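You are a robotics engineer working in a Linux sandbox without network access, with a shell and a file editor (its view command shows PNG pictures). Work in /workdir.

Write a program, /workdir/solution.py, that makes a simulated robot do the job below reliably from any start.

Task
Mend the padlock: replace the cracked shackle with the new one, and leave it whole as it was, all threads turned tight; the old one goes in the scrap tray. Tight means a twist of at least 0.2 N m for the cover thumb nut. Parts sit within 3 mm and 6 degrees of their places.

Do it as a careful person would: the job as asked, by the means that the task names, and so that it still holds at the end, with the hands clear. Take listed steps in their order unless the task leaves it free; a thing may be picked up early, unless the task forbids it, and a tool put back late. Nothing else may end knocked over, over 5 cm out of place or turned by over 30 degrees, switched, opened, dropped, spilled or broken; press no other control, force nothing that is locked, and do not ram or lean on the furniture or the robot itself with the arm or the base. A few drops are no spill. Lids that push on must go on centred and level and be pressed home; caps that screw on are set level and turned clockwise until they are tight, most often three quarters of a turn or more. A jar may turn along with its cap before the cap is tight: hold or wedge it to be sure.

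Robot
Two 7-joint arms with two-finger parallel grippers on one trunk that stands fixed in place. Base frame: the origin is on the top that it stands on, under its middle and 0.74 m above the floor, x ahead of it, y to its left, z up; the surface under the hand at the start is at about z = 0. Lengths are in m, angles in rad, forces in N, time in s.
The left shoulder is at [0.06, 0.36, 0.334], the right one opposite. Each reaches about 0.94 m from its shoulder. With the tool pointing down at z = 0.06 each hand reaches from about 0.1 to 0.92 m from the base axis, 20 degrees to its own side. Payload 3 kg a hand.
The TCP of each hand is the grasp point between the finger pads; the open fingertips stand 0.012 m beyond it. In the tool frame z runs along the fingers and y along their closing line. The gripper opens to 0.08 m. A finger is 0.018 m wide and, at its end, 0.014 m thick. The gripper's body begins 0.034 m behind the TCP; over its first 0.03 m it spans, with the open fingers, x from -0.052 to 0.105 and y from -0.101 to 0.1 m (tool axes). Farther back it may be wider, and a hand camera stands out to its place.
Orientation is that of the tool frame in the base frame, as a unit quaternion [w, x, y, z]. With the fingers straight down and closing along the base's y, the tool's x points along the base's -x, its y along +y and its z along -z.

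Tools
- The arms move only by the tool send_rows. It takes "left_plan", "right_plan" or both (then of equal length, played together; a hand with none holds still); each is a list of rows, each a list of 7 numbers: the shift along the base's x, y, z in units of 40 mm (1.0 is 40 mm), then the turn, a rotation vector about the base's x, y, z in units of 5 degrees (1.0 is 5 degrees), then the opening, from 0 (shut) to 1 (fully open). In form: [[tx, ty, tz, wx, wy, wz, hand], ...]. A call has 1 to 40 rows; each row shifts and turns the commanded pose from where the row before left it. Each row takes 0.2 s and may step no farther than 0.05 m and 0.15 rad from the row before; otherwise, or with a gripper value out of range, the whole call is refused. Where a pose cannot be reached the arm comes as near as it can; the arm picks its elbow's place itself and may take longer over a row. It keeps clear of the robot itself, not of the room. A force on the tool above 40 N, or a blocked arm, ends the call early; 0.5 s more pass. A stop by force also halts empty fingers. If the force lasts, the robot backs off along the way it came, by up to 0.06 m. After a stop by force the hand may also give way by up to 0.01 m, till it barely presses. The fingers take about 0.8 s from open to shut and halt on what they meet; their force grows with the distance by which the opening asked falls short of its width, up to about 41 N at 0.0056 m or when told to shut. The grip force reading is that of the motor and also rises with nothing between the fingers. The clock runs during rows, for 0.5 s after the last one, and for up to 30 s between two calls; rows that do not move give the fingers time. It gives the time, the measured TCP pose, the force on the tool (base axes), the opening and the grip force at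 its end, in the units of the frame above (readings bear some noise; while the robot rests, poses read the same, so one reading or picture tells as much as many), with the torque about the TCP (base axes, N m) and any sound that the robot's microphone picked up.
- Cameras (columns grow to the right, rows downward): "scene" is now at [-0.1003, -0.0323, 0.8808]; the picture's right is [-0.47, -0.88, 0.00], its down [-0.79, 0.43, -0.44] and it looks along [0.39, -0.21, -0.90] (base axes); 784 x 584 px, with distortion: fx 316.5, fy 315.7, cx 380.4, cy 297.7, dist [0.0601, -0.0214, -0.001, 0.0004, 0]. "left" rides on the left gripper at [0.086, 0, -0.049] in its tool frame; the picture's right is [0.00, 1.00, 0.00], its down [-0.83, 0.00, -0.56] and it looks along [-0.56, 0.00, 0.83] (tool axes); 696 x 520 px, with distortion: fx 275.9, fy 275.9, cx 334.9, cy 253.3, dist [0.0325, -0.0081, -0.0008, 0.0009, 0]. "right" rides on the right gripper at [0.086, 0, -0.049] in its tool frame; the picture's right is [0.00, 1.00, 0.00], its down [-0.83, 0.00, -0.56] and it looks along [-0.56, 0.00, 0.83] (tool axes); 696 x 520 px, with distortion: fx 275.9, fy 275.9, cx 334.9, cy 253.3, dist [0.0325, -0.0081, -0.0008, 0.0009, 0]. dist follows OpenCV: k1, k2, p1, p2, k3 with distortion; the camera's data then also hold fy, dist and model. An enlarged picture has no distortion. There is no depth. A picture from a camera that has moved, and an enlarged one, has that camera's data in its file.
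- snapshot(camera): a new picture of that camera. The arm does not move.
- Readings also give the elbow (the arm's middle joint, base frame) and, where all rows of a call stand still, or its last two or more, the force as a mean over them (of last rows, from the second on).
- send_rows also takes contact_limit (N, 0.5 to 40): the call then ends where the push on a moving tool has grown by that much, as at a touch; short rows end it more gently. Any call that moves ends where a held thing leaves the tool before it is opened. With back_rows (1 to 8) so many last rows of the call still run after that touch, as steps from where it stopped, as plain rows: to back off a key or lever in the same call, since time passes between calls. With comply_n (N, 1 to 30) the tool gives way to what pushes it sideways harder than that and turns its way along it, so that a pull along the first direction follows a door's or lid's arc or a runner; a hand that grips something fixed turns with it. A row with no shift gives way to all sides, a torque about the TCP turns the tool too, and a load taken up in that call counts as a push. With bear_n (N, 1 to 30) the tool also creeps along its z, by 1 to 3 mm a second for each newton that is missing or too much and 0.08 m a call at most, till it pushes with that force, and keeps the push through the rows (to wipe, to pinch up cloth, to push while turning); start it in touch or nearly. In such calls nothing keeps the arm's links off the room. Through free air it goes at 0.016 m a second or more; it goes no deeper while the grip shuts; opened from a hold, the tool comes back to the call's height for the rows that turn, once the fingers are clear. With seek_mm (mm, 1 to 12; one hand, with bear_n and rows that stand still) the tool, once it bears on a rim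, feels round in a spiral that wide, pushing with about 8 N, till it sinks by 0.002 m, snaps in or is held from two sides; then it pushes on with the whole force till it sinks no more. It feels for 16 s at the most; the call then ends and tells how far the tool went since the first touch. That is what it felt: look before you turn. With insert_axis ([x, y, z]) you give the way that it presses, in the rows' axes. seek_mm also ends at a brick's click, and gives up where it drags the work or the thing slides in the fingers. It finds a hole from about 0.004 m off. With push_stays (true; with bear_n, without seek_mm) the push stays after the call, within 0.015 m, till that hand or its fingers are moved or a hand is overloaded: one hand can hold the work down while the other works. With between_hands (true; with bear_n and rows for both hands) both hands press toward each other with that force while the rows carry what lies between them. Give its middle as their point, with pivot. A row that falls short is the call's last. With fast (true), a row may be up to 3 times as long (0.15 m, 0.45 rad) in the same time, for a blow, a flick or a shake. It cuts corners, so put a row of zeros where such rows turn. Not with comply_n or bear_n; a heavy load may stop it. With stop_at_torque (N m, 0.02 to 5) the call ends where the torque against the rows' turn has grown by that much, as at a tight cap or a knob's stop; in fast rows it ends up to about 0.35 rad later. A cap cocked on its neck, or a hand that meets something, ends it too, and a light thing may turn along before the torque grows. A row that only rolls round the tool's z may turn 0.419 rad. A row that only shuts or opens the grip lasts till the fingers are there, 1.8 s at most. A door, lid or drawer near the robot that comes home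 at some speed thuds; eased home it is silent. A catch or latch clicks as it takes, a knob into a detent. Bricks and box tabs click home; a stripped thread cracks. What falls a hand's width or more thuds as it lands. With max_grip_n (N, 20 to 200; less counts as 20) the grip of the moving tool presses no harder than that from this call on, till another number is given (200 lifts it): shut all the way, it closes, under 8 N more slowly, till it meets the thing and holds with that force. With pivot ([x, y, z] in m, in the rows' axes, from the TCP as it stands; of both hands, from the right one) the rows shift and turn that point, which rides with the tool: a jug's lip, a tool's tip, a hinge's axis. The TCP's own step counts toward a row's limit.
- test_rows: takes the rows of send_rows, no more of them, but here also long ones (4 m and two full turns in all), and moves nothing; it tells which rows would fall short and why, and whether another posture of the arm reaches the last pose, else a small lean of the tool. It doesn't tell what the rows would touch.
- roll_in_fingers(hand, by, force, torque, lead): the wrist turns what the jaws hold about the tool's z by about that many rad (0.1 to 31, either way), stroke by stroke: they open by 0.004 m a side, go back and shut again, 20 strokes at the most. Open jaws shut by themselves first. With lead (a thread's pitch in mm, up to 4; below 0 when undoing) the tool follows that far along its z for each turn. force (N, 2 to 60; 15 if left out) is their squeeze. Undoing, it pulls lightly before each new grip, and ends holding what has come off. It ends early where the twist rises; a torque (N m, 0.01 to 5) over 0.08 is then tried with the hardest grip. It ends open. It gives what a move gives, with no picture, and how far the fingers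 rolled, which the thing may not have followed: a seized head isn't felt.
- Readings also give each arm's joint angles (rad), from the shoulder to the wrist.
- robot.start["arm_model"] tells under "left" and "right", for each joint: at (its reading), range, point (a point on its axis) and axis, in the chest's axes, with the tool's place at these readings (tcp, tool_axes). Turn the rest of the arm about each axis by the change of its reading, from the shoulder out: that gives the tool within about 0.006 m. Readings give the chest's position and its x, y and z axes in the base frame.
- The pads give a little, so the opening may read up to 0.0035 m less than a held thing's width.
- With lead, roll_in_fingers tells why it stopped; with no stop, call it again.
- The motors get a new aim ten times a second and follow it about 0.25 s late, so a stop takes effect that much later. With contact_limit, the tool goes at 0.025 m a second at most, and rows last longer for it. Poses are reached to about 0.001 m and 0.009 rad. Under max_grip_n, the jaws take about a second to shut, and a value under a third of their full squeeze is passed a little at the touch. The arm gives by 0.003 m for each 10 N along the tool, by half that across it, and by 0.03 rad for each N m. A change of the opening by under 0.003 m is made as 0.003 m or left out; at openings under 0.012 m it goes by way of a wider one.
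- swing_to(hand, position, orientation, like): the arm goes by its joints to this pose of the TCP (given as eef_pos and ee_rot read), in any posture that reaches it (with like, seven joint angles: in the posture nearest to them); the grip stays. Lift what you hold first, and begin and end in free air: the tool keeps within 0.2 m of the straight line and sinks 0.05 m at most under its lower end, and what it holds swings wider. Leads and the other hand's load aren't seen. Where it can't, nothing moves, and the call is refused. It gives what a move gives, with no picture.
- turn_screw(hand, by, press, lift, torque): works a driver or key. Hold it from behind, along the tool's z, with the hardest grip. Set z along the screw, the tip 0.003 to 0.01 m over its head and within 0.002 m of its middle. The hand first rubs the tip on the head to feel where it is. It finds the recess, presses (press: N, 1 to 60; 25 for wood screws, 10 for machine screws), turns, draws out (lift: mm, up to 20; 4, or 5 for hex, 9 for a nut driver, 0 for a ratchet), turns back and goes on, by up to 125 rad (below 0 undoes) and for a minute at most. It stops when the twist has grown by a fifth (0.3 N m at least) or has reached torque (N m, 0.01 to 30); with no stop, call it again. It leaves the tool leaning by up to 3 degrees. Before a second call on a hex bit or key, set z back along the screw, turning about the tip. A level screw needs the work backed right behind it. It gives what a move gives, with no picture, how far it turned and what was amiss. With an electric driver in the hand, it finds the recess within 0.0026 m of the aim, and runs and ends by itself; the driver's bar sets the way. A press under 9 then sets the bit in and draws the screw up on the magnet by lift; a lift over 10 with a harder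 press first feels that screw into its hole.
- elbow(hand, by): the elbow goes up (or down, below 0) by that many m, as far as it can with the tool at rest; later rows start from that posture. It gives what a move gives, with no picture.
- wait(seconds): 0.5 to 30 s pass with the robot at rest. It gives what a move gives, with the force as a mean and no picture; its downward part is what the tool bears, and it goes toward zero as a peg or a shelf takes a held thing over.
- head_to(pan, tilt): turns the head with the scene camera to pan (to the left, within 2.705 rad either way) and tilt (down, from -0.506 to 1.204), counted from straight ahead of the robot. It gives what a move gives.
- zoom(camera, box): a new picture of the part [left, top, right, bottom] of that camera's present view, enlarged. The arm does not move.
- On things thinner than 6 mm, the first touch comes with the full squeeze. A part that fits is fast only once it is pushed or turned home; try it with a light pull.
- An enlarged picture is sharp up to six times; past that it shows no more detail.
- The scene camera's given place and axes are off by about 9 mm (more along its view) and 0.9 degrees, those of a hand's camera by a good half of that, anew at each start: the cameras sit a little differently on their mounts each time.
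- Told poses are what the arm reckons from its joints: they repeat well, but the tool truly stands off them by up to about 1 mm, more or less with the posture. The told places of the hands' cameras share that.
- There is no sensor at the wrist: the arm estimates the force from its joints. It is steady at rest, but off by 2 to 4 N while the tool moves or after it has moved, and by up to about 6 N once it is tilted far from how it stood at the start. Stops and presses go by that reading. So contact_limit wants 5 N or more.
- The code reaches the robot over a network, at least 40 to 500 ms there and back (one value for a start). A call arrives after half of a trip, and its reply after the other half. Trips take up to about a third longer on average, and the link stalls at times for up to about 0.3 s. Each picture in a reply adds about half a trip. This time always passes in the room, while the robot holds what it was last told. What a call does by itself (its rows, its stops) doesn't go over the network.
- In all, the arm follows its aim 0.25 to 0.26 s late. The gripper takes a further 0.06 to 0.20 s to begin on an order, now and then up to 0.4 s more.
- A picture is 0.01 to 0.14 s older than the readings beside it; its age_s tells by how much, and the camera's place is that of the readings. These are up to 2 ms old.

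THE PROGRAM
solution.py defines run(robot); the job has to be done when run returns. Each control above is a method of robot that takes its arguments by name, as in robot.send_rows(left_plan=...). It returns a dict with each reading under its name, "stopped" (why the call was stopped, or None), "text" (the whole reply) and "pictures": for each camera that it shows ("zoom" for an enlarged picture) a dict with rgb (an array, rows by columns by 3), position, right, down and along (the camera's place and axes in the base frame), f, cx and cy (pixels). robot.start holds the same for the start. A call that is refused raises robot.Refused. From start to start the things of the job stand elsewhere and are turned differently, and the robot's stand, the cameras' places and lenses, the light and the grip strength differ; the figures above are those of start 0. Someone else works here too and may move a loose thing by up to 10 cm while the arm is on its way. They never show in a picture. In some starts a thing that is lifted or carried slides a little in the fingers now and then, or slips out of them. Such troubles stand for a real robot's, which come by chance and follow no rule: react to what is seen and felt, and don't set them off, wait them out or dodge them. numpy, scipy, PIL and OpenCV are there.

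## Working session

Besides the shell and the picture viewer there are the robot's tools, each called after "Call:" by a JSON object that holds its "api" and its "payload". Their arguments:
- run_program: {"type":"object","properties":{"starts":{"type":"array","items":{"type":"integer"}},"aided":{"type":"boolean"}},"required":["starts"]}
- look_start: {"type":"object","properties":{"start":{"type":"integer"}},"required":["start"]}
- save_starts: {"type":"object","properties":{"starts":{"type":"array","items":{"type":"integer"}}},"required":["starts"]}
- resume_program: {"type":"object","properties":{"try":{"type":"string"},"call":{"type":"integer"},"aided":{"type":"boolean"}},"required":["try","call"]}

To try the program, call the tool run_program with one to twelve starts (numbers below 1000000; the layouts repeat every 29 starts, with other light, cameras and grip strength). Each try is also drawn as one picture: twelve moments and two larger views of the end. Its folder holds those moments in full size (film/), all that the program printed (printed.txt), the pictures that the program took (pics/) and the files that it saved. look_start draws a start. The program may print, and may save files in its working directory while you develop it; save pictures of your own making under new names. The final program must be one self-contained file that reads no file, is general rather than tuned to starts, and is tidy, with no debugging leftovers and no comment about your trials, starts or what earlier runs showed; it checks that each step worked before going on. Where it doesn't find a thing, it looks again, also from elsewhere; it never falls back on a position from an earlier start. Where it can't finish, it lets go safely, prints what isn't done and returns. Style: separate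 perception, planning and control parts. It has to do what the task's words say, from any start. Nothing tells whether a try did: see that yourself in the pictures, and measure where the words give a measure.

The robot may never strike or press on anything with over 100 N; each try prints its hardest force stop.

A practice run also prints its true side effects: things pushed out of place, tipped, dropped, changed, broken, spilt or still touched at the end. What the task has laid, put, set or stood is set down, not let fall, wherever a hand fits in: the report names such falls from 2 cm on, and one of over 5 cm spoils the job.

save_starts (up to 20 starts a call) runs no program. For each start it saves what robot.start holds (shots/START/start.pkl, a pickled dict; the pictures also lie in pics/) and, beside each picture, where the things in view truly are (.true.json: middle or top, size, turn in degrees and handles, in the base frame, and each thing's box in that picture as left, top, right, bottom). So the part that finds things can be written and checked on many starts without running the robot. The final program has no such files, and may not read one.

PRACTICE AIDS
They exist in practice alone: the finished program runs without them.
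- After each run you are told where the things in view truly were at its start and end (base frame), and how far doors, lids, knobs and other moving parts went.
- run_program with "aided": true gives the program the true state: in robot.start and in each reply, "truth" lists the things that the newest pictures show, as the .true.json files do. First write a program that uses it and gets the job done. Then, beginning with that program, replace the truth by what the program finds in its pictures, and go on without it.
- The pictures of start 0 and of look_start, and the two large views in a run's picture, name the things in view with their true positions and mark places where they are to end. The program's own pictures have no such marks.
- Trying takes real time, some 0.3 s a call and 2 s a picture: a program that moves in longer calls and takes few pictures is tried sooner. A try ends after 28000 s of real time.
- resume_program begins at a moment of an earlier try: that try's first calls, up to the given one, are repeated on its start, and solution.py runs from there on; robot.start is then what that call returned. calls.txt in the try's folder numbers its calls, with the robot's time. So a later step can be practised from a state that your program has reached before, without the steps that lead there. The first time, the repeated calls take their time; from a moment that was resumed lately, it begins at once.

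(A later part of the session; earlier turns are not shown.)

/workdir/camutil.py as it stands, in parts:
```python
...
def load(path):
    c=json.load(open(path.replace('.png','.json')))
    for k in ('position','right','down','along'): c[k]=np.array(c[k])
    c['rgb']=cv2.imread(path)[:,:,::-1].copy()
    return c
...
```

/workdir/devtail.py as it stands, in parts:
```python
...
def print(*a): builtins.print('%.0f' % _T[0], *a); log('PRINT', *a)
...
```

```bash
cd /workdir && cat src/60_job.py
```

```text
# ---------------------------------------------------------------------------------------------
# The job: getting about and looking
# ---------------------------------------------------------------------------------------------

HEAD_POSES = [(0.0, 1.2), (0.6, 1.0), (-0.6, 1.0), (0.0, 0.7)]
# Views of the lock for a camera's calibration: the picture's reach, and for each view the hand's
# turn in degrees, how far it stands ahead of the lock and how high over the cover.
CALIBRATION = [(0.085, [(10, 0.01, 0.075), (90, 0.0, 0.13), (170, 0.0, 0.075)]),
               (0.055, [(180, 0.0, 0.045), (100, 0.06, 0.045), (80, 0.02, 0.11), (5, 0.01, 0.05)])]


class Workplace:
    """Both arms and the bench; one arm at a time works at the board, the other is parked."""

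    def __init__(self, robot):
        self.robot = robot
        self.bench = Bench()
        self.left, self.right = Arm(robot, "left"), Arm(robot, "right")
        self.arm = self.right
        self.overview = None

    @property
    def hub(self):
        """A place over the board that both hands reach at any yaw."""
        return apply(self.bench.board, (15 * MM, 30 * MM, 0))

    def other(self, arm):
        return self.left if arm is self.right else self.right

    def use(self, arm):
        """Have this arm at the board."""
        if arm is not self.arm:
            self.withdraw()
            self.note_leaflet(self.scene_view())
            self.arm = arm
        if arm.parked:
            arm.enter(self.hub)

    def withdraw(self):
        if not self.arm.parked:
            self.arm.opening = WIDEST
            if not self.travel(self.arm.doorstep(self.hub)):
                self.arm.follow([at_height(levelled(self.arm.hand), DOORSTEP_HEIGHT),
                                 self.arm.doorstep(self.hub)])
            self.arm.leave()

    def travel(self, goal, beyond=(), opening=None):
        """Go to a pose, if the arm can, and can go on from there through those `beyond`."""
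        arm = self.arm
        lowest = LOWEST_EMPTY if arm.load is None else 0
        for route in plan_routes(arm.hand, goal, arm.wrist, arm.body(), self.bench.obstacles(4 * MM),
                                 self.hub, lowest):
            if arm.can_follow([*route, *beyond]):
                arm.opening = arm.opening if opening is None else opening
                arm.follow(route)
                return True
        return False

    def scene_view(self, point=None, radius=None):
        """A new picture of the scene camera, enlarged round a point if one is given."""
        camera = None if self.overview is None else self.overview.camera
        if point is None:
            return View(self.robot.snapshot(camera="scene")["pictures"]["scene"], camera)
        reply = self.robot.zoom(camera="scene", box=self.overview.box_round(point, radius))
        return View(reply["pictures"]["zoom"], camera)

    def note_leaflet(self, view):
        self.bench.leaflet = Relief(leaflet_heights(view, self.bench.board, Relief.low, Relief.high,
                                                    Relief.step))

    def survey(self):
        """Find the board with the scene camera, and with it roughly the lock."""
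        for pan, tilt in HEAD_POSES:
            self.robot.head_to(pan=pan, tilt=tilt)
            view = self.scene_view()
            board = find_board(view, (-0.1, -0.6), (0.7, 0.6), 5 * MM, np.radians(np.arange(0, 360, 3)))
            if board is not None:
                break
        else:
            raise Unfinished("the repair board is not to be seen")
        self.overview = view
        finer = find_board(view, board[:2, 3] - 0.3, board[:2, 3] + 0.3, 2 * MM,
                           yaw_of(board) + np.radians(np.arange(-4, 4.1, 0.5)))
        self.place_board(board if finer is None else finer)

    def place_board(self, board):
        bench = self.bench
        bench.set_board(board)
        bench.parts[CASE] = board @ CASE_ON_BOARD
        bench.parts.update({part: bench.seat(part) for part in (OLD_SHACKLE, COVER, NUT)})
        self.note_leaflet(self.overview)

    def calibrate_camera(self, arm):
        """Find how this hand's camera sits and where exactly the whole lock lies."""
        self.use(arm)
        for reach, stations in CALIBRATION:
            views, result = [], None
            for turn in np.radians([0, 35, 70]):
                for yaw, ahead, height in stations:
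                    cover = self.bench.seat(COVER)
                    look = pose(yaw=-arm.wrist.sense * (np.radians(yaw) + turn)) @ pose((ahead, 0, height))
                    if self.travel(cover @ look):
                        views.append(arm.look(cover[:3, 3], reach))
                result = calibrate(views, self.bench.seat(NUT))
                if result is not None:
                    break
            if result is None:
                raise Unfinished(f"the {arm.side} hand's camera does not find the lock")
            correction, case = result
            arm.mount = arm.mount @ correction
            board = case @ inverse(CASE_ON_BOARD)
            self.overview.camera = board @ inverse(self.bench.board) @ self.overview.camera
            self.place_board(board)

    def measure_lock(self, views):
        """Bring the case's pose up to date from pictures of it, open or covered."""
        part, offset = (COVER, SEAT[COVER]) if self.bench.seated(COVER) else (CASE, np.eye(4))
        fit = fit_part(views, part, self.bench.parts[CASE] @ offset, LYING)
        if fit.support >= 0.4:
            self.bench.move_lock(fit.pose @ inverse(offset))

    def examine(self, part, views, guess):
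        """Fit a part near a pose in these views, or None."""
        bench = self.bench
        if isinstance(part, Shackle) and gap_between(guess, bench.seat(part))[0] < 10 * MM:
            undisturbed = bench.is_seat(part, guess)
            self.measure_lock(views)
            seat = bench.seat(part)
            if part is OLD_SHACKLE and undisturbed and part.spottiness(views[-1], seat) > 0.15:
                return Fit(seat, 1.0, views, flat=True)
            if part is NEW_SHACKLE:
                fit = fit_part(views, NEW_SHACKLE_IN_CASE, seat, LYING)
                if fit.support >= 0.7:
                    return replace(fit, flat=True)
        return recognise(views, part, [guess], bench.surfaces(part))

    def inspect(self, part, guess):
        """Look closely for a part near a pose, with whichever hand gets there."""
        point = apply(guess, part.middle)
        for arm in (self.arm, self.other(self.arm)):
            self.use(arm)
            looks = plan_looks(point, arm.hand, self.bench.obstacles(4 * MM))
            if any(self.travel(look, opening=WIDEST) for look in looks):
                view = arm.look(point, part.size + 22 * MM)
                return (self.examine(part, [view], guess)
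                        or find_part(arm.look(point, part.size + 60 * MM), part, point, 0.06,
                                     self.bench.surfaces(part)))
        return None

    def gauge_nut(self):
        """Fit the nut on its stud from two sides, which also tells its height; or None."""
        self.use(self.arm)
        arm, nut, views = self.arm, self.bench.parts[NUT], []
        place = at_height(nut, self.bench.seat(NUT)[2, 3] + HOVER)
        yaws = arm.wrist.yaws(place).mean() + np.array([-0.5, 0.5]) * np.pi
        for yaw in sorted(yaws, key=lambda yaw: abs(yaw - arm.wrist.yaw(arm.hand))):
            if self.travel(pose(place[:3, 3], yaw), opening=WIDEST):
                views.append(arm.look(self.bench.seat(COVER)[:3, 3], COVER.size))
        if len(views) < 2:
            return None
        fit = fit_part(views, NUT, nut, UPRIGHT)
        self.measure_lock(views)
        return fit if fit.support >= NUT.least_support else None

    def sightings(self, part):
        """Places where a part may be: where it last was, then what the scene camera shows."""
        bench = self.bench
        if part in bench.parts:
            yield bench.parts.pop(part)
        self.withdraw()
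        self.note_leaflet(self.scene_view())
        relief, found = bench.surfaces(part), []
        for y in (0.14, -0.14):
            point = apply(bench.board, (0, y, BOARD_TOP))
            found += search_part(self.scene_view(point, 0.19), part, point - 0.17, point + 0.17,
                                 BOARD_TOP + 4 * MM, count=4)
        for score, guess in sorted(found, key=lambda entry: -entry[0])[:5]:
            if score > 0.3 and relief.under(apply(guess, part.middle)) < 0.04:
                yield guess
        for spot in grid(-0.5 * BOARD_HALF, 0.85 * BOARD_HALF, 0.1, BOARD_TOP + part.rest_height):
            yield bench.board @ pose(spot)

    def locate(self, part):
        """Look where a part lies now, and search for it if it is not where it was."""
        fit = self.gauge_nut() if part is NUT and self.bench.seated(NUT) else None
        if fit is None:
            fit = next(filter(None, (self.inspect(part, guess) for guess in self.sightings(part))), None)
        if fit is None:
            raise Unfinished(f"the {part.name} is not to be found")
        self.bench.parts[part] = fit.pose
        return fit


# ---------------------------------------------------------------------------------------------
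# The job: handling the parts
# ---------------------------------------------------------------------------------------------

TRIES, TRIES_PER_ARM = 12, 4
SLIDE_IN = 1.5 * MM       # a shackle goes down this far out of its grooves' ends
# Where to try again, in mm from the aim, when a part does not go down into its seat.
RETRY_OFFSETS = [(0, 0), (0.9, 0), (0, 0.9), (-0.9, 0), (0, -0.9),
                 (1.3, 1.3), (-1.3, 1.3), (-1.3, -1.3), (1.3, -1.3)]


def pick_up(place, part, fit):
    """Grip a part and lift it a little; False if this arm has no grip on it."""
    arm, bench = place.arm, place.bench
    goal = bench.seat(part) if part in (COVER, NEW_SHACKLE) else None
    grips = plan_grips(part, fit.pose, bench.obstacles(2 * MM, part), arm.hand, arm.wrist, goal)
    grip = next((g for g in grips if place.travel(g.hover, [g.hand], g.opening)), None)
    if grip is None:
        return False
    view = arm.look(apply(fit.pose, part.middle), part.size + 8 * MM)
    again = place.examine(part, fit.views + [view], fit.pose) or place.examine(part, [view], fit.pose)
    if again is None or gap_between(again.pose, fit.pose)[0] > 6 * MM:
        raise Setback(f"the {part.name} is no longer where it was")
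    bench.parts[part] = again.pose
    grip = plan_grip(grip.hold, again.pose, bench.obstacles(1 * MM, part))
    if grip is None:
        raise Setback(f"there is no room for the fingers at the {part.name}")
    arm.opening = grip.opening
    arm.align(grip.hover)
    if not arm.sink(grip.hand, 12 * MM, grip.slack + 0.7 * MM):
        raise Setback(f"the fingers met something on their way to the {part.name}")
    close_on(place, part, grip.hold)
    error = (inverse(grip.hand) @ arm.hand)[:3, 3] * [1, 0, 1]
    take_up(place, part, shifted(inverse(grip.hand) @ again.pose, -error))
    return True


def close_on(place, part, hold):
    place.arm.shut()
    if not -4.5 * MM < place.arm.gap - hold.width < 2 * MM:
        raise Setback(f"the fingers did not close on the {part.name}")


def take_up(place, part, held):
    """Note how the part sits in the shut fingers, and lift it off its rest."""
    arm = place.arm
    arm.load = Load(part, held, arm.gap + MM)
    del place.bench.parts[part]
    review_load(arm)
    if arm.feel(shifted(levelled(arm.hand), 8 * MM * UP), 2 * MM, SNAG):
        raise Setback(f"the {part.name} does not come off")


def review_load(arm):
    """Look at the held part and follow it if it has slid; tells whether its pose is known."""
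    load = arm.load
    part, first = load.part, load.seen is None
    if part is OLD_SHACKLE:
        return False
    expected = arm.hand @ (load.held if first else load.seen)
    view = arm.look(apply(expected, part.middle), part.size + 4 * MM)
    fit, slid = follow_part(view, part, expected, FREE if first else UNMOVED)
    if fit.support < 0.75 * part.least_support:
        return False
    if slid:
        load.held = inverse(arm.hand) @ fit.pose @ inverse(expected) @ arm.hand @ load.held
    if slid or first:
        load.seen = inverse(arm.hand) @ fit.pose
    return True


def let_go(place):
    arm = place.arm
    load = arm.load
    place.bench.parts[load.part] = arm.hand @ load.held
    arm.open_to(load.width + 10 * MM)
    arm.rise(HOVER)


def lay_down(place, targets):
    """Lay the load at the first of these poses that the arm reaches; False if it reaches none."""
    arm, obstacles = place.arm, place.bench.obstacles(3 * MM)
    for target in targets[:24]:
        hand = arm.load.hand_for(target)
        if place.travel(raised_clear(hand, arm.body(), obstacles, 14 * MM), [hand]):
            review_load(arm)
            hand = arm.load.hand_for(target)
            arm.align(at_height(hand, arm.hand[2, 3]))
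            arm.sink(shifted(hand, -3 * MM * UP), 9 * MM, 4 * MM)
            let_go(place)
            return True
    return False


def lay_aside(place):
    arm = place.arm
    review_load(arm)
    return lay_down(place, plan_places(arm.load, place.bench, arm.hand,
                                       [place.left.wrist, place.right.wrist]))


def discard(place):
    return lay_down(place, tray_places(place.arm.load, place.bench))


def fit_in(place):
    """Put the load into its seat in the lock; False if it has to be gripped anew for that."""
    arm, bench = place.arm, place.bench
    load = arm.load
    part = load.part
    offset = {NUT: (0, 0, THREAD_LENGTH), NEW_SHACKLE: (SLIDE_IN, 0, 0)}.get(part, (0, 0, 0))

    def aim():
        target = bench.seat(part) @ pose(offset)
        if part is NUT:
            target = pose(target[:3, 3], yaw_of(load.held) + arm.wrist.yaws(target).mean())
        return target

    def over(hand):
        return raised_clear(hand, arm.body(), bench.obstacles(4 * MM), HEADROOM)

    def well_held():
        return (review_load(arm) and tilt_of(load.held) < FLAT_ENOUGH
                and load.fits_at(aim(), bench.obstacles(1 * MM)))

    if not well_held():
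        return False
    hand = load.hand_for(aim())
    look = pose([*bench.parts[CASE][:2, 3], over(hand)[2, 3]], yaw_of(hand)) @ pose((0.061, 0, 0))
    if place.travel(over(look), [over(hand), hand]):
        place.measure_lock([arm.look(bench.parts[CASE][:3, 3], CASE.size + 4 * MM)])
    hand = load.hand_for(aim())
    if not (place.travel(over(hand), [hand]) and well_held()):
        return False
    height = arm.hand[2, 3]
    for dx, dy in RETRY_OFFSETS:
        hand = shifted(load.hand_for(aim()), (dx * MM, dy * MM, 0))
        arm.align(at_height(hand, height))
        if arm.sink(shifted(hand, -2 * MM * UP), 25 * MM, 3.2 * MM):
            if part is NEW_SHACKLE:
                arm.feel(shifted(levelled(arm.hand), -SLIDE_IN * bench.parts[CASE][:3, 0]), 0.5 * MM)
            let_go(place)
            return True
        arm.rise(4 * MM)
        height = arm.hand[2, 3]
        if not well_held():
            break
    return False


def recover(place):
    """After a setback: put down or write off what was held, and lift the open hand clear."""
    arm = place.arm
    if arm.load is not None and arm.gap < arm.load.width - 5 * MM:
        place.bench.let_fall(arm.load.part, arm.hand @ arm.load.held)
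        arm.load = None
    if arm.load is not None:
        drop = place.bench.surfaces().clearance(apply(arm.hand, arm.body()))
        try:
            arm.sink(shifted(levelled(arm.hand), -(max(drop, 0) + 20 * MM) * UP), 40 * MM, MM)
        except Setback:
            return recover(place)
        return let_go(place)
    if not arm.parked:
        arm.open_to(arm.gap + 10 * MM)
        arm.follow([at_height(levelled(arm.hand), max(arm.hand[2, 3], LOWEST_EMPTY + 20 * MM))])


def bring(place, part, arms, deliver, arrived):
    """Take a part to its goal till a look shows that it is there; the arms try it by turns."""
    place.use(arms[0])
    for attempt in range(TRIES + 1):
        arm = arms[attempt // TRIES_PER_ARM % len(arms)]
        try:
            fit = place.locate(part)
            if arrived(part):
                return
            if attempt == TRIES:
                break
            if place.arm is not arm:
                place.use(arm)
                fit = place.locate(part)
            take = unscrew if part is NUT and place.bench.seated(NUT) else pick_up
            if not take(place, part, fit):
                place.use(place.other(place.arm))
                if not take(place, part, place.locate(part)):
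                    raise Unfinished(f"neither hand can grip the {part.name} where it lies")
            if not (deliver(place) or lay_aside(place)):
                raise Setback(f"there is no place for the {part.name}")
        except Setback as setback:
            print(f"Trying again: {setback}.")
            recover(place)
    raise Unfinished(f"the {part.name} did not get to its place")


# ---------------------------------------------------------------------------------------------
# The job: the thumb nut's thread
# ---------------------------------------------------------------------------------------------

NUT_OPENING = NUT_HOLD.width + 12 * MM
NUT_IN_HAND = pose((0, 0, NUT_HOLD.depths[1] - FINGER_TIP))
SEAT_TORQUE = 0.2         # N m; a stroke ends where the twist has grown by this
TIGHT_TORQUE = 0.45       # N m; well over the 0.2 asked for, as the reading is off by up to 0.1
FIRM_TORQUE = 0.3         # N m; enough where the fingers slip before that
FIRMING_STEP, FIRMING_STEPS = np.radians(6), 9


def nut_rise(place):
    """How far the nut stands over its seat."""
    return place.bench.parts[NUT][2, 3] - place.bench.seat(NUT)[2, 3]


def nut_hand(place, rise, yaw):
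    """The hand's pose round the nut when that stands so far over its seat."""
    seat = place.bench.seat(NUT)[2, 3]
    height = seat + np.clip(rise, 0, THREAD_LENGTH) - NUT_IN_HAND[2, 3]
    return pose([*place.bench.parts[NUT][:2, 3], height], yaw)


def reach_for_nut(place, sense):
    """Put the open fingers round the nut, wound back for turning it; gives the free yaws or None."""
    arm, rise = place.arm, nut_rise(place)
    ends = arm.wrist.yaws(place.bench.parts[NUT])[::sense]
    for share in ((0, 1), (0.15, 0.85), (0, 0.6), (0.4, 1), (0.3, 0.7)):
        first, last = np.interp(share, (0, 1), ends)
        hand = nut_hand(place, rise, first)
        sweep = [nut_hand(place, 0, yaw) for yaw in np.linspace(first, last, 20)]
        if place.travel(shifted(hand, HOVER * UP), [hand, *sweep], NUT_OPENING):
            arm.align(shifted(hand, 20 * MM * UP))
            if not arm.sink(hand, 12 * MM, 1.5 * MM):
                raise Setback("the fingers met something on their way to the thumb nut")
            return first, last
    return None


def wind_back(place, rise, yaw):
    """Open the fingers and take them back round the nut for the next stroke."""
    arm = place.arm
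    arm.open_to(NUT_OPENING)
    hand = nut_hand(place, rise, yaw)
    arm.roll(arm.wrist.turn(arm.hand, hand))
    if gap_between(arm.hand, hand)[0] > 0.6 * MM:
        arm.align(hand)


def unscrew(place, part, fit):
    """Turn the nut off its stud and lift it a little; False if this arm cannot."""
    arm = place.arm
    for _ in range(3):
        rise = nut_rise(place)
        loose = rise > THREAD_LENGTH - 1.2 * MM
        yaws = reach_for_nut(place, 1)
        if yaws is None:
            return False
        goal = THREAD_LENGTH + 0.5 * THREAD_PITCH
        rise = min(rise, goal - 0.7 * THREAD_PITCH)
        while True:
            close_on(place, NUT, NUT_HOLD)
            turn = min(yaws[1] - yaws[0], (goal - rise) / THREAD_PITCH * 2 * np.pi + 0.2)
            turned, stopped = arm.roll(turn, turn / (2 * np.pi) * THREAD_PITCH)
            if stopped or turned < turn / 2:
                raise Setback("the hand was stopped while it turned the thumb nut")
            rise += turned / (2 * np.pi) * THREAD_PITCH
            if rise >= goal:
                break
            wind_back(place, rise, yaws[0])
        if loose:
            take_up(place, NUT, NUT_IN_HAND)
            return True
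        place.bench.parts[NUT] = arm.hand @ NUT_IN_HAND
        arm.open_to(NUT_OPENING)
        arm.rise(HOVER)
        place.locate(NUT)
        if not place.bench.seated(NUT):
            raise Setback("the thumb nut has left its stud")
    raise Unfinished("the thumb nut does not come loose")


def firm_up(arm, idle):
    """Turn on by small steps till the nut is tight; gives the twist that it bore."""
    twists = []
    for _ in range(FIRMING_STEPS):
        arm.send([arm.row(turn=-FIRMING_STEP * UP), arm.row(), arm.row()])
        twists.append(arm.torque - idle)
        if np.mean(twists[-2:]) >= TIGHT_TORQUE and len(twists) > 1:
            break
    return float(np.mean(np.sort(twists)[-2:]))


def screw_down(place):
    """Turn the nut clockwise till it bears a firm twist; gives that twist."""
    arm, rise = place.arm, nut_rise(place)
    yaws = reach_for_nut(place, -1)
    if yaws is None:
        raise Setback("the hand cannot turn round the thumb nut")
    stroke = yaws[1] - yaws[0] + FIRMING_STEP * FIRMING_STEPS
    idle, twist_borne = [0.0], 0.0
    while rise > -2.5 * THREAD_PITCH:
        close_on(place, NUT, NUT_HOLD)
        descent = min(-stroke / (2 * np.pi) * THREAD_PITCH, max(rise, 0))
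        turned, stopped = arm.roll(stroke, -descent, stop_at_torque=SEAT_TORQUE)
        rise += min(turned, -0.5) / (2 * np.pi) * THREAD_PITCH
        if stopped or arm.torque - np.median(idle) > FIRM_TORQUE:
            twist_borne = firm_up(arm, np.median(idle))
            if twist_borne >= FIRM_TORQUE:
                break
        else:
            idle.append(arm.torque)
        wind_back(place, rise, yaws[0])
    place.bench.parts[NUT] = nut_hand(place, rise, 0) @ NUT_IN_HAND
    arm.open_to(NUT_OPENING)
    arm.rise(HOVER)
    return twist_borne


def fasten_nut(place):
    """Put the nut on its stud and tighten it, till it is both down and tight."""
    for _ in range(4):
        arms = [place.arm, place.other(place.arm)]
        bring(place, NUT, arms, fit_in, place.bench.seated)
        try:
            twist_borne = screw_down(place)
            place.locate(NUT)
            if twist_borne >= FIRM_TORQUE and place.bench.seated(NUT) and nut_rise(place) < 1.5 * MM:
                print(f"The thumb nut is down and bore {twist_borne:.2f} N m.")
                return
            if nut_rise(place) > THREAD_LENGTH / 2:
                print("Trying again: the thumb nut has not taken its thread.")
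                bring(place, NUT, arms, lay_aside, place.bench.laid_aside)
        except Setback as setback:
            print(f"Trying again: {setback}.")
            recover(place)
            place.use(place.other(place.arm))
    raise Unfinished("the thumb nut is not tight")


# ---------------------------------------------------------------------------------------------
# The job: its steps
# ---------------------------------------------------------------------------------------------


def prepare(place):
    place.left.park_from_start()
    place.right.park_from_start()
    place.survey()
    place.calibrate_camera(place.right)
    place.locate(NEW_SHACKLE)
    place.calibrate_camera(place.left)


def run(robot):
    place = Workplace(robot)
    bench, left, right = place.bench, place.left, place.right
    steps = [
        ("find the lock and the new shackle", lambda: prepare(place)),
        ("take the thumb nut off", lambda: bring(place, NUT, [left, right], lay_aside, bench.laid_aside)),
        ("take the cover off", lambda: bring(place, COVER, [left, right], lay_aside, bench.laid_aside)),
        ("put the cracked shackle in the scrap tray",
         lambda: bring(place, OLD_SHACKLE, [left], discard, bench.in_tray)),
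        ("put the new shackle in", lambda: bring(place, NEW_SHACKLE, [right, left], fit_in, bench.seated)),
        ("put the cover on", lambda: bring(place, COVER, [right, left], fit_in, bench.seated)),
        ("screw the thumb nut on tight", lambda: fasten_nut(place)),
        ("take the hands away", place.withdraw),
    ]
    for number, (name, step) in enumerate(steps):
        try:
            step()
        except (Unfinished, Setback, robot.Refused) as trouble:
            print(f"Stopping: {trouble}.")
            try:
                recover(place)
            except (Setback, robot.Refused) as more:
                print(f"The hand could not be drawn back: {more}.")
            print("Not done: " + "; ".join(name for name, _ in steps[number:]) + ".")
            return
    print("The padlock is mended.")
```

```bash
cd /workdir && cat src/devtail.py build.py dev.py ed.py; cat /tmp/t2.py /tmp/t4.py /tmp/t11.py
```

```text
import glob,sys
parts=[open(f).read().strip('\n') for f in sorted(glob.glob('/workdir/src/*.py'))]
s=parts[0]+'\n\n'+'\n\n\n'.join(parts[1:])+'\n'
if len(sys.argv)>1: s+='\n\n'+''.join(open(f'/workdir/{n}.py').read()+'\n' for n in sys.argv[1:])
open('/workdir/solution.py','w').write(s); compile(s,'solution.py','exec'); print(len(s.split('\n')),'lines')
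import glob, json, numpy as np, cv2
src=''.join(open(f).read()+'\n\n' for f in sorted(glob.glob('/workdir/src/[0-4]*.py')))
exec(compile(src,'src','exec'))
from camutil import load
def V(f,corr=None):
    v=View(load(f)); v.told=v.camera
    if corr is not None: v.camera=v.told@corr
    return v
def draw(view,items,gamma=0.7):
    im=(255*(np.clip(view.rgb,0,255)/255)**gamma).astype(np.uint8)[:,:,::-1].copy()
    for part,T in items:
        m=match_edges(view,view.camera,part,T,part.shade(view.rgb,view.pixels_per_metre(T[:3,3]),part.face_colour(view,T)),0.7*MM)
        if len(m.weights)==0: continue
        e=misfit(view,view.camera,T,m); px=view.project(apply(T,m.edges.points))
        for p,w,r in zip(px,m.weights,e):
            cv2.circle(im,tuple(np.rint(p*8).astype(int)),10,(0,255,0) if w>0 and abs(r)<max(part.tolerance,1.2/m.scale) else (0,0,255),-1,cv2.LINE_AA,3)
    return im
def sheet(ims,cols=3,w=600,out='/workdir/m.png'):
    h=int(w*0.75); ims=[cv2.resize(i,(w,h),interpolation=cv2.INTER_AREA) for i in ims]
    while len(ims)%cols: ims.append(np.zeros_like(ims[0]))
    cv2.imwrite(out,np.vstack([np.hstack(ims[i:i+cols]) for i in range(0,len(ims),cols)]))
def ps(T):
    return '%s yaw %.1f tilt %.1f'%((T[:3,3]*1000).round(2),np.degrees(yaw_of(T)),np.degrees(tilt_of(T)))
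import pickle as _pk, os as _os
def RV(d,n):
    """view of call n in a try's folder"""
    d='/workdir/runs/'+d+'/'
    calls=[int(l.split()[0]) for l in open(d+'calls.txt') if l.split()[-1] in ('zoom','snapshot')]
    fs=sorted((f for f in _os.listdir(d+'pics') if f.endswith('png') and not f.startswith('000')),key=lambda f:int(f.split('_')[0]))
    assert len(calls)==len(fs),(len(calls),len(fs))
    C=_pk.load(open(d+'corr.pkl','rb'))
    v=V(d+'pics/'+fs[calls.index(n)]); v.hand=C[n][1] if n in C else None
    if n in C: v.camera=v.told@C[n][0] if '/018_' in d else C[n][1]@C[n][0]
    return v
def edit(p, pairs):
    p='/workdir/'+p; s=open(p).read()
    for a,b in pairs:
        assert s.count(a)==1,(p,s.count(a),a[:70])
        s=s.replace(a,b)
    open(p,'w').write(s)
import sys; sys.path.insert(0,'/workdir')
from dev import *
import time
ims=[]
files=[f'/workdir/runs/011_start{s}/pics/002_zoom.png' for s in (2,16,17,19,21,26)]+['/workdir/runs/007_start1/pics/009_scene.png']+[f'/workdir/shots/{s}/pics/000_scene.png' for s in range(29)]
for f in files:
    v=V(f); t0=time.time()
    b=find_board(v,(-0.1,-0.6),(0.7,0.6),5*MM,np.radians(np.arange(-180,180,3)))
    if b is None: print(f,'none'); continue
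    b2=find_board(v,b[:2,3]-0.3,b[:2,3]+0.3,2*MM,yaw_of(b)+np.radians(np.arange(-4,4.1,0.5)))
    print(f[-34:],ps(b),'|',ps(b2) if b2 is not None else None,round(time.time()-t0,1))
    if len(ims)<12:
        H=leaflet_heights(v,b2,(0,-0.45),(0.6,0.45),2*MM); top=TopView(v,(0,-0.45),(0.6,0.45),0,2*MM)
        im=top.rgb[:,:,::-1].astype(np.uint8).copy()
        for lv in (0.001,0.06,0.12,0.2):
            cs,_=cv2.findContours((H>lv).astype(np.uint8),cv2.RETR_LIST,cv2.CHAIN_APPROX_NONE); cv2.drawContours(im,cs,-1,(0,255,0),1)
        ims.append(im[::-1,::-1])
sheet(ims,4,450)
import sys; sys.path.insert(0,'/workdir')
from dev import *
import time,pickle
d=pickle.load(open('/workdir/shots/0/start.pkl','rb')); WL,WR=Wrist(d['arm_model']['left']),Wrist(d['arm_model']['right']); print(WL.sense,WR.sense,np.degrees(WL.yaws(pose((0.147,-0.03,0)))),np.degrees(WR.yaws(pose((0.147,-0.03,0)))))
for s in range(29):
    t=json.load(open(f'/workdir/shots/{s}/pics/000_scene.true.json')); L=t if isinstance(t,list) else t['things']
    x=[x for x in L if x['name']=='new shackle'][0]
    v=V(f'/workdir/shots/{s}/pics/000_scene.png')
    b=find_board(v,(-0.1,-0.33),(0.5,0.3),2*MM,np.radians(np.arange(-4,4.1,0.5)))
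    B=Bench(); B.set_board(pose((0.18,-0.03,0))); B.parts[CASE]=B.board@CASE_ON_BOARD
    v.camera=B.board@inverse(b)@v.camera
    B.leaflet=Relief(leaflet_heights(v,B.board,Relief.low,Relief.high,Relief.step))
    for p in (COVER,OLD_SHACKLE): B.parts[p]=B.seat(p)
    T=pose(x['centre'],np.radians(x['yaw']+90))@pose(-NEW_SHACKLE.middle); B.parts[NEW_SHACKLE]=T
    t0=time.time()
    l=Load(NUT,pose((0,0,-0.0025)),0.026); P=plan_places(l,B,pose((0.147,-0.03,0.06),-1.5),[WL,WR]); B.parts[NUT]=P[0]; del B.parts[COVER]
    l=Load(COVER,pose((0,0,-0.006),np.pi/2),0.056); Q=plan_places(l,B,pose((0.158,-0.03,0.06),-np.pi/2),[WL,WR])
    if Q: B.parts[COVER]=Q[0]
    G=plan_grips(NEW_SHACKLE,T,B.obstacles(2*MM,NEW_SHACKLE),pose((0.19,0,0.15),0.8),WR)
    print(s,x['centre'],x['tilt'],'nut',ps(P[0])[:-9],'cover',len(Q),ps(Q[0])[:-9] if Q else None,'grips',len(G),[round(g.cost,1) for g in G[:2]],round(time.time()-t0,1))
import sys,pickle,re; sys.path.insert(0,'/workdir')
from dev import *
import time
ims=[]; B=Relief.of_board(pose((.18,-.03,0)))
vs=[]
for d in ('018_start2','018_start5','018_start16','018_start19'):
    n=None
    for l in open('runs/'+d+'/log.txt'):
        m=re.search(r"# (\d+) zoom \{'camera': '(left|right)",l)
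        if m: n=int(m.group(1))
        if 'locate === cracked' in l: last=n
    vs.append(RV(d,last))
vs.append(RV('019_start1',12) if 0 else V(sorted(glob.glob('runs/019_start1/pics/*zoom.png'))[-1]))
vs+= [V('shots/%d/pics/000_scene.png'%s) for s in (3,7,11,20)]
for v in vs:
    t=time.time(); f=find_part(v,TRAY,np.array([.18,-.2,0]),0.1,B)
    print(None if f is None else (ps(f.pose),round(f.support,2),f.flat),round(time.time()-t,1))
    ims.append(draw(v,[(TRAY,pose((.178,-.202,.035)) if f is None else f.pose)],1.0))
sheet(ims,3)cat: src/devtail.py: No such file or directory
```

```bash
cd /workdir && cat devtail.py; ls runs | tail -30; python3 - <<'E'
import json
t=json.load(open('/workdir/shots/3/pics/000_scene.true.json')); L=t if isinstance(t,list) else t['things']
for x in L: print(x)
E
```

```text
# ---- development logging ----
import builtins, time as _time, traceback as _tb, pickle as _pk
_LOG = open('log.txt', 'w'); _T = [0.0, 0]; _TRUTH = {}
def log(*a): builtins.print('%6.1f' % _T[0], *a, file=_LOG, flush=True)
def print(*a): builtins.print('%.0f' % _T[0], *a); log('PRINT', *a)
def ps(T): return '(%.1f %.1f %.1f) yaw %.1f tilt %.1f' % (*(T[:3, 3] * 1000), np.degrees(yaw_of(T)), np.degrees(tilt_of(T)))
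def pf(f): return None if f is None else '%s sup %.2f%s' % (ps(f.pose), f.support, ' flat' if f.flat else '')
class _Robot:
    def __init__(s, r): s._r = r; s.start = r.start; s.Refused = r.Refused
    def __getattr__(s, name):
        f = getattr(s._r, name)
        def call(**k):
            _T[1] += 1
            r = f(**k)
            _T[0] = r.get('time', _T[0])
            if name == 'send_rows':
                side = 'left' if 'left_plan' in k else 'right'
                w, x, y, z = r[side + '_ee_rot']
                H = pose(r[side + '_eef_pos'], rotation=Rotation.from_quat([x, y, z, w]).as_matrix() @ TOOL_TO_HAND)
                extra = [l for l in r['text'].split('head pan')[-1].split('\n')[1:] if 'so far' not in l and l != r['stopped']]
                log('   .', _T[1], side[0], len(k[side + '_plan']), {a: b for a, b in k.items() if 'plan' not in a} or '', ps(H), 'F', r[side + '_wrist_force'], 'Mz', r[side + '_moment'][2], 'gap', r[side + '_finger_gap'], r[side + '_gripper_force'], 'q7 %.0f' % np.degrees(r[side + '_joint angles'][6]), r['stopped'] or '', extra or '')
            elif name == 'test_rows':
                if 'fall short' in r['text']: log('   ?', _T[1], r['text'][:150].replace('\n', '|'))
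            else:
                log('   #', _T[1], name, k)
                for t in r.get('truth', []):
                    if 'leaflet' not in t['name'] and 'board' not in t['name']:
                        v = (t.get('centre'), t.get('yaw'), t.get('tilt'))
                        if _TRUTH.get(t['name']) != v: _TRUTH[t['name']] = v; log('      TRUTH', t['name'], *v)
            return r
        return call
def _wrap(owner, name, show):
    f = owner[name] if isinstance(owner, dict) else getattr(owner, name)
    def g(*a, **k):
        r = f(*a, **k)
        m = show(r, *a, **k)
        if m is not None: log(name, m)
        return r
    if isinstance(owner, dict): owner[name] = g
    else: setattr(owner, name, g)
_G = globals()
_wrap(_G, 'calibrate', lambda r, *a: 'None' if r is None else '%s %s case %s' % ((r[0][:3, 3] * 1000).round(1), np.degrees(Rotation.from_matrix(r[0][:3, :3]).as_rotvec()).round(2), ps(r[1])))
_wrap(_G, 'fit_leaning', lambda r, v, p, g: '%s %d views %s' % (p.name, len(v), pf(r)))
_wrap(_G, 'recognise', lambda r, v, p, g, rel: '%s -> %s %s' % (p.name, pf(r), '' if r is None or not isinstance(p, Shackle) else 'spot %.3f' % p.spottiness(v[-1], r.pose)))
_wrap(_G, 'search_part', lambda r, v, p, *a, **k: '%s %s' % (p.name, ['%.2f %s' % (s, ps(T)[:-9]) for s, T in r]))
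_wrap(_G, 'follow_part', lambda r, *a: '%s %s' % (pf(r[0]), 'SLID' if r[1] else ''))
_wrap(_G, 'review_load', lambda r, arm: 'IN HAND %s seen %s | held %s' % (r, None if arm.load.seen is None else ps(arm.load.seen), ps(arm.load.held)))
_wrap(_G, 'plan_grips', lambda r, p, *a: '%s %s' % (p.name, ['%s w%.0f %.2f %s' % ((np.array(g.hold.point) * 1000).round(), g.hold.width * 1000, g.cost, ps(g.hand)[:-9]) for g in r[:3]]))
_wrap(_G, 'plan_places', lambda r, *a: '%d %s' % (len(r), [ps(T)[:-9] for T in r[:3]]))
_wrap(_G, 'firm_up', lambda r, arm, idle: 'idle %.2f twist %.2f' % (idle, r))
_wrap(_G, 'fit_in', lambda r, *a: str(r))
_wrap(Workplace, 'measure_lock', lambda r, s, v: ps(s.bench.parts[CASE]))
_wrap(Workplace, 'examine', lambda r, s, p, v, g: '%s %d views %s' % (p.name, len(v), pf(r)))
_wrap(Workplace, 'gauge_nut', lambda r, s: str(pf(r)))
_wrap(Workplace, 'locate', lambda r, s, p: '=== %s %s' % (p.name, pf(r)))
_wrap(Arm, 'sink', lambda r, s, goal, step, slack: '%s goal %s off %s' % (r, ps(goal)[:-9], ((s.hand - goal)[:3, 3] * 1000).round(1)))
_look = Arm.look
_CORR = {}
def _look2(s, *a):
    v = _look(s, *a); _CORR[_T[1]] = (s.mount, s.hand); _pk.dump(_CORR, open('corr.pkl', 'wb')); return v
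Arm.look = _look2
_run = run
def run(robot):
    try: _run(_Robot(robot))
    except Exception:
        log(_tb.format_exc()); builtins.print(_tb.format_exc()[-900:])
002_start1
004_start1
005_start1
006_start1
007_start1
008_start1
009_start1
010_start1
011_start16
011_start17
011_start19
011_start2
011_start21
011_start26
012_start1
013_start1
014_start1
015_start1
016_start1
017_start1
018_start16
018_start19
018_start2
018_start5
019_start1
{'name': 'new shackle', 'centre': [0.255, 0.122, 0.018], 'size': [0.058, 0.092, 0.014], 'yaw': -68.0, 'tilt': 5, 'foot_top_z': [0.006, 0.03], 'box': [282, 278, 313, 312]}
{'name': 'padlock cover', 'centre': [0.158, -0.03, 0.031], 'size': [0.076, 0.056, 0.008], 'yaw': -90.0, 'tilt': 0, 'foot_top_z': [0.027, 0.035], 'box': [347, 299, 382, 328]}
{'name': 'cover thumb nut', 'centre': [0.147, -0.03, 0.042], 'size': [0.026, 0.026, 0.013], 'yaw': -90.0, 'tilt': 0, 'foot_top_z': [0.035, 0.048], 'box': [360, 310, 371, 322]}
{'name': 'cracked shackle', 'centre': [0.183, -0.03, 0.021], 'size': [0.058, 0.092, 0.014], 'yaw': -90.0, 'tilt': 0, 'foot_top_z': [0.014, 0.028], 'box': [350, 288, 372, 305]}
{'name': 'mend scrap', 'top': [0.178, -0.202, 0.015], 'size': [0.104, 0.134], 'yaw': -90.0}
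{'name': 'padlock leaflet', 'centre': [0.443, -0.114, 0.133], 'size': [0.42, 0.193, 0.265], 'yaw': -88.0, 'tilt': 0, 'foot_top_z': [0.0, 0.265], 'box': [262, 99, 460, 261]}
{'name': 'scrap tray', 'centre': [0.178, -0.202, 0.023], 'size': [0.11, 0.14, 0.024], 'yaw': -90.0, 'tilt': 0, 'foot_top_z': [0.011, 0.035], 'box': [404, 261, 461, 323]}
```

```bash
cd /workdir && python3 - <<'E'
import json
for s in range(29):
    t=json.load(open(f'/workdir/shots/{s}/pics/000_scene.true.json')); L=t if isinstance(t,list) else t['things']
    d={x['name']:x for x in L}
    print(s,[ (n,d[n].get('centre'),d[n].get('yaw')) for n in ('scrap tray','new shackle') if n in d], d.get('new shackle',{}).get('tilt'))
E
grep -n "TRAY" src/*.py; cat runs/019_start1/printed.txt | head -30; sed -n 1,60p exptail.py
```

```text
0 [('scrap tray', [0.178, -0.202, 0.023], -90.0), ('new shackle', [0.256, 0.155, 0.016], 31.0)] 0
1 [('new shackle', [0.14, 0.111, 0.02], 31.0)] 10
2 [('new shackle', [0.099, 0.173, 0.016], -141.0)] 0
3 [('scrap tray', [0.178, -0.202, 0.023], -90.0), ('new shackle', [0.255, 0.122, 0.018], -68.0)] 5
4 [('scrap tray', [0.178, -0.202, 0.023], -90.0), ('new shackle', [0.107, 0.138, 0.016], -35.0)] 0
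5 [('new shackle', [0.19, 0.12, 0.024], -46.0)] 0
6 [('new shackle', [0.159, 0.149, 0.02], -144.0)] 11
7 [('new shackle', [0.177, 0.134, 0.024], 137.0)] 0
8 [('new shackle', [0.185, 0.102, 0.024], -21.0)] 1
9 [('new shackle', [0.237, 0.155, 0.02], -105.0)] 7
10 [('scrap tray', [0.178, -0.202, 0.023], -90.0), ('new shackle', [0.216, 0.148, 0.02], 71.0)] 10
11 [('new shackle', [0.248, 0.159, 0.016], -80.0)] 0
12 [('new shackle', [0.215, 0.114, 0.02], 150.0)] 10
13 [('scrap tray', [0.178, -0.202, 0.023], -90.0), ('new shackle', [0.257, 0.2, 0.016], 99.0)] 0
14 [('scrap tray', [0.178, -0.202, 0.023], -90.0), ('new shackle', [0.107, 0.145, 0.016], 142.0)] 0
15 [('new shackle', [0.204, 0.109, 0.021], 28.0)] 13
16 [('new shackle', [0.26, 0.125, 0.016], 1.0)] 0
17 [('new shackle', [0.226, 0.178, 0.022], 161.0)] 15
18 [('scrap tray', [0.178, -0.202, 0.023], -90.0), ('new shackle', [0.101, 0.121, 0.016], -61.0)] 0
19 [('new shackle', [0.156, 0.129, 0.025], -108.0)] 14
20 [('new shackle', [0.176, 0.202, 0.016], -141.0)] 0
21 [('scrap tray', [0.178, -0.202, 0.023], -90.0), ('new shackle', [0.277, 0.111, 0.014], 1.0)] 17
22 [('new shackle', [0.149, 0.188, 0.019], 108.0)] 8
23 [('new shackle', [0.166, 0.119, 0.022], -41.0)] 9
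24 [('new shackle', [0.163, 0.147, 0.021], 143.0)] 11
25 [('new shackle', [0.212, 0.194, 0.016], -37.0)] 0
26 [('new shackle', [0.093, 0.142, 0.016], -43.0)] 0
27 [('scrap tray', [0.178, -0.202, 0.023], -90.0), ('new shackle', [0.194, 0.189, 0.019], -143.0)] 9
28 [('new shackle', [0.136, 0.098, 0.02], -51.0)] 7
src/20_perception.py:492:NEW_SHACKLE_IN_CASE, TRAY = NewShackleInCase(), Tray()
src/30_finding.py:13:    tray = apply(TRAY, grid(-0.8 * TRAY_HALF, 0.8 * TRAY_HALF, step))
src/40_planning.py:98:        body = apply(inverse(self.board @ TRAY) @ self.parts[part], part.body())
src/40_planning.py:99:        return np.all(np.abs(body[:, :2]) < TRAY_HALF + 2 * MM)
src/40_planning.py:105:        tray = apply(self.board @ TRAY, grid(-TRAY_HALF, TRAY_HALF, 4 * MM))
src/40_planning.py:344:    places = [bench.board @ TRAY @ pose((0, 0, part.rest_height), yaw) @ pose(-part.middle)
19 True
30 Falsesed: can't read exptail.py: No such file or directory
```

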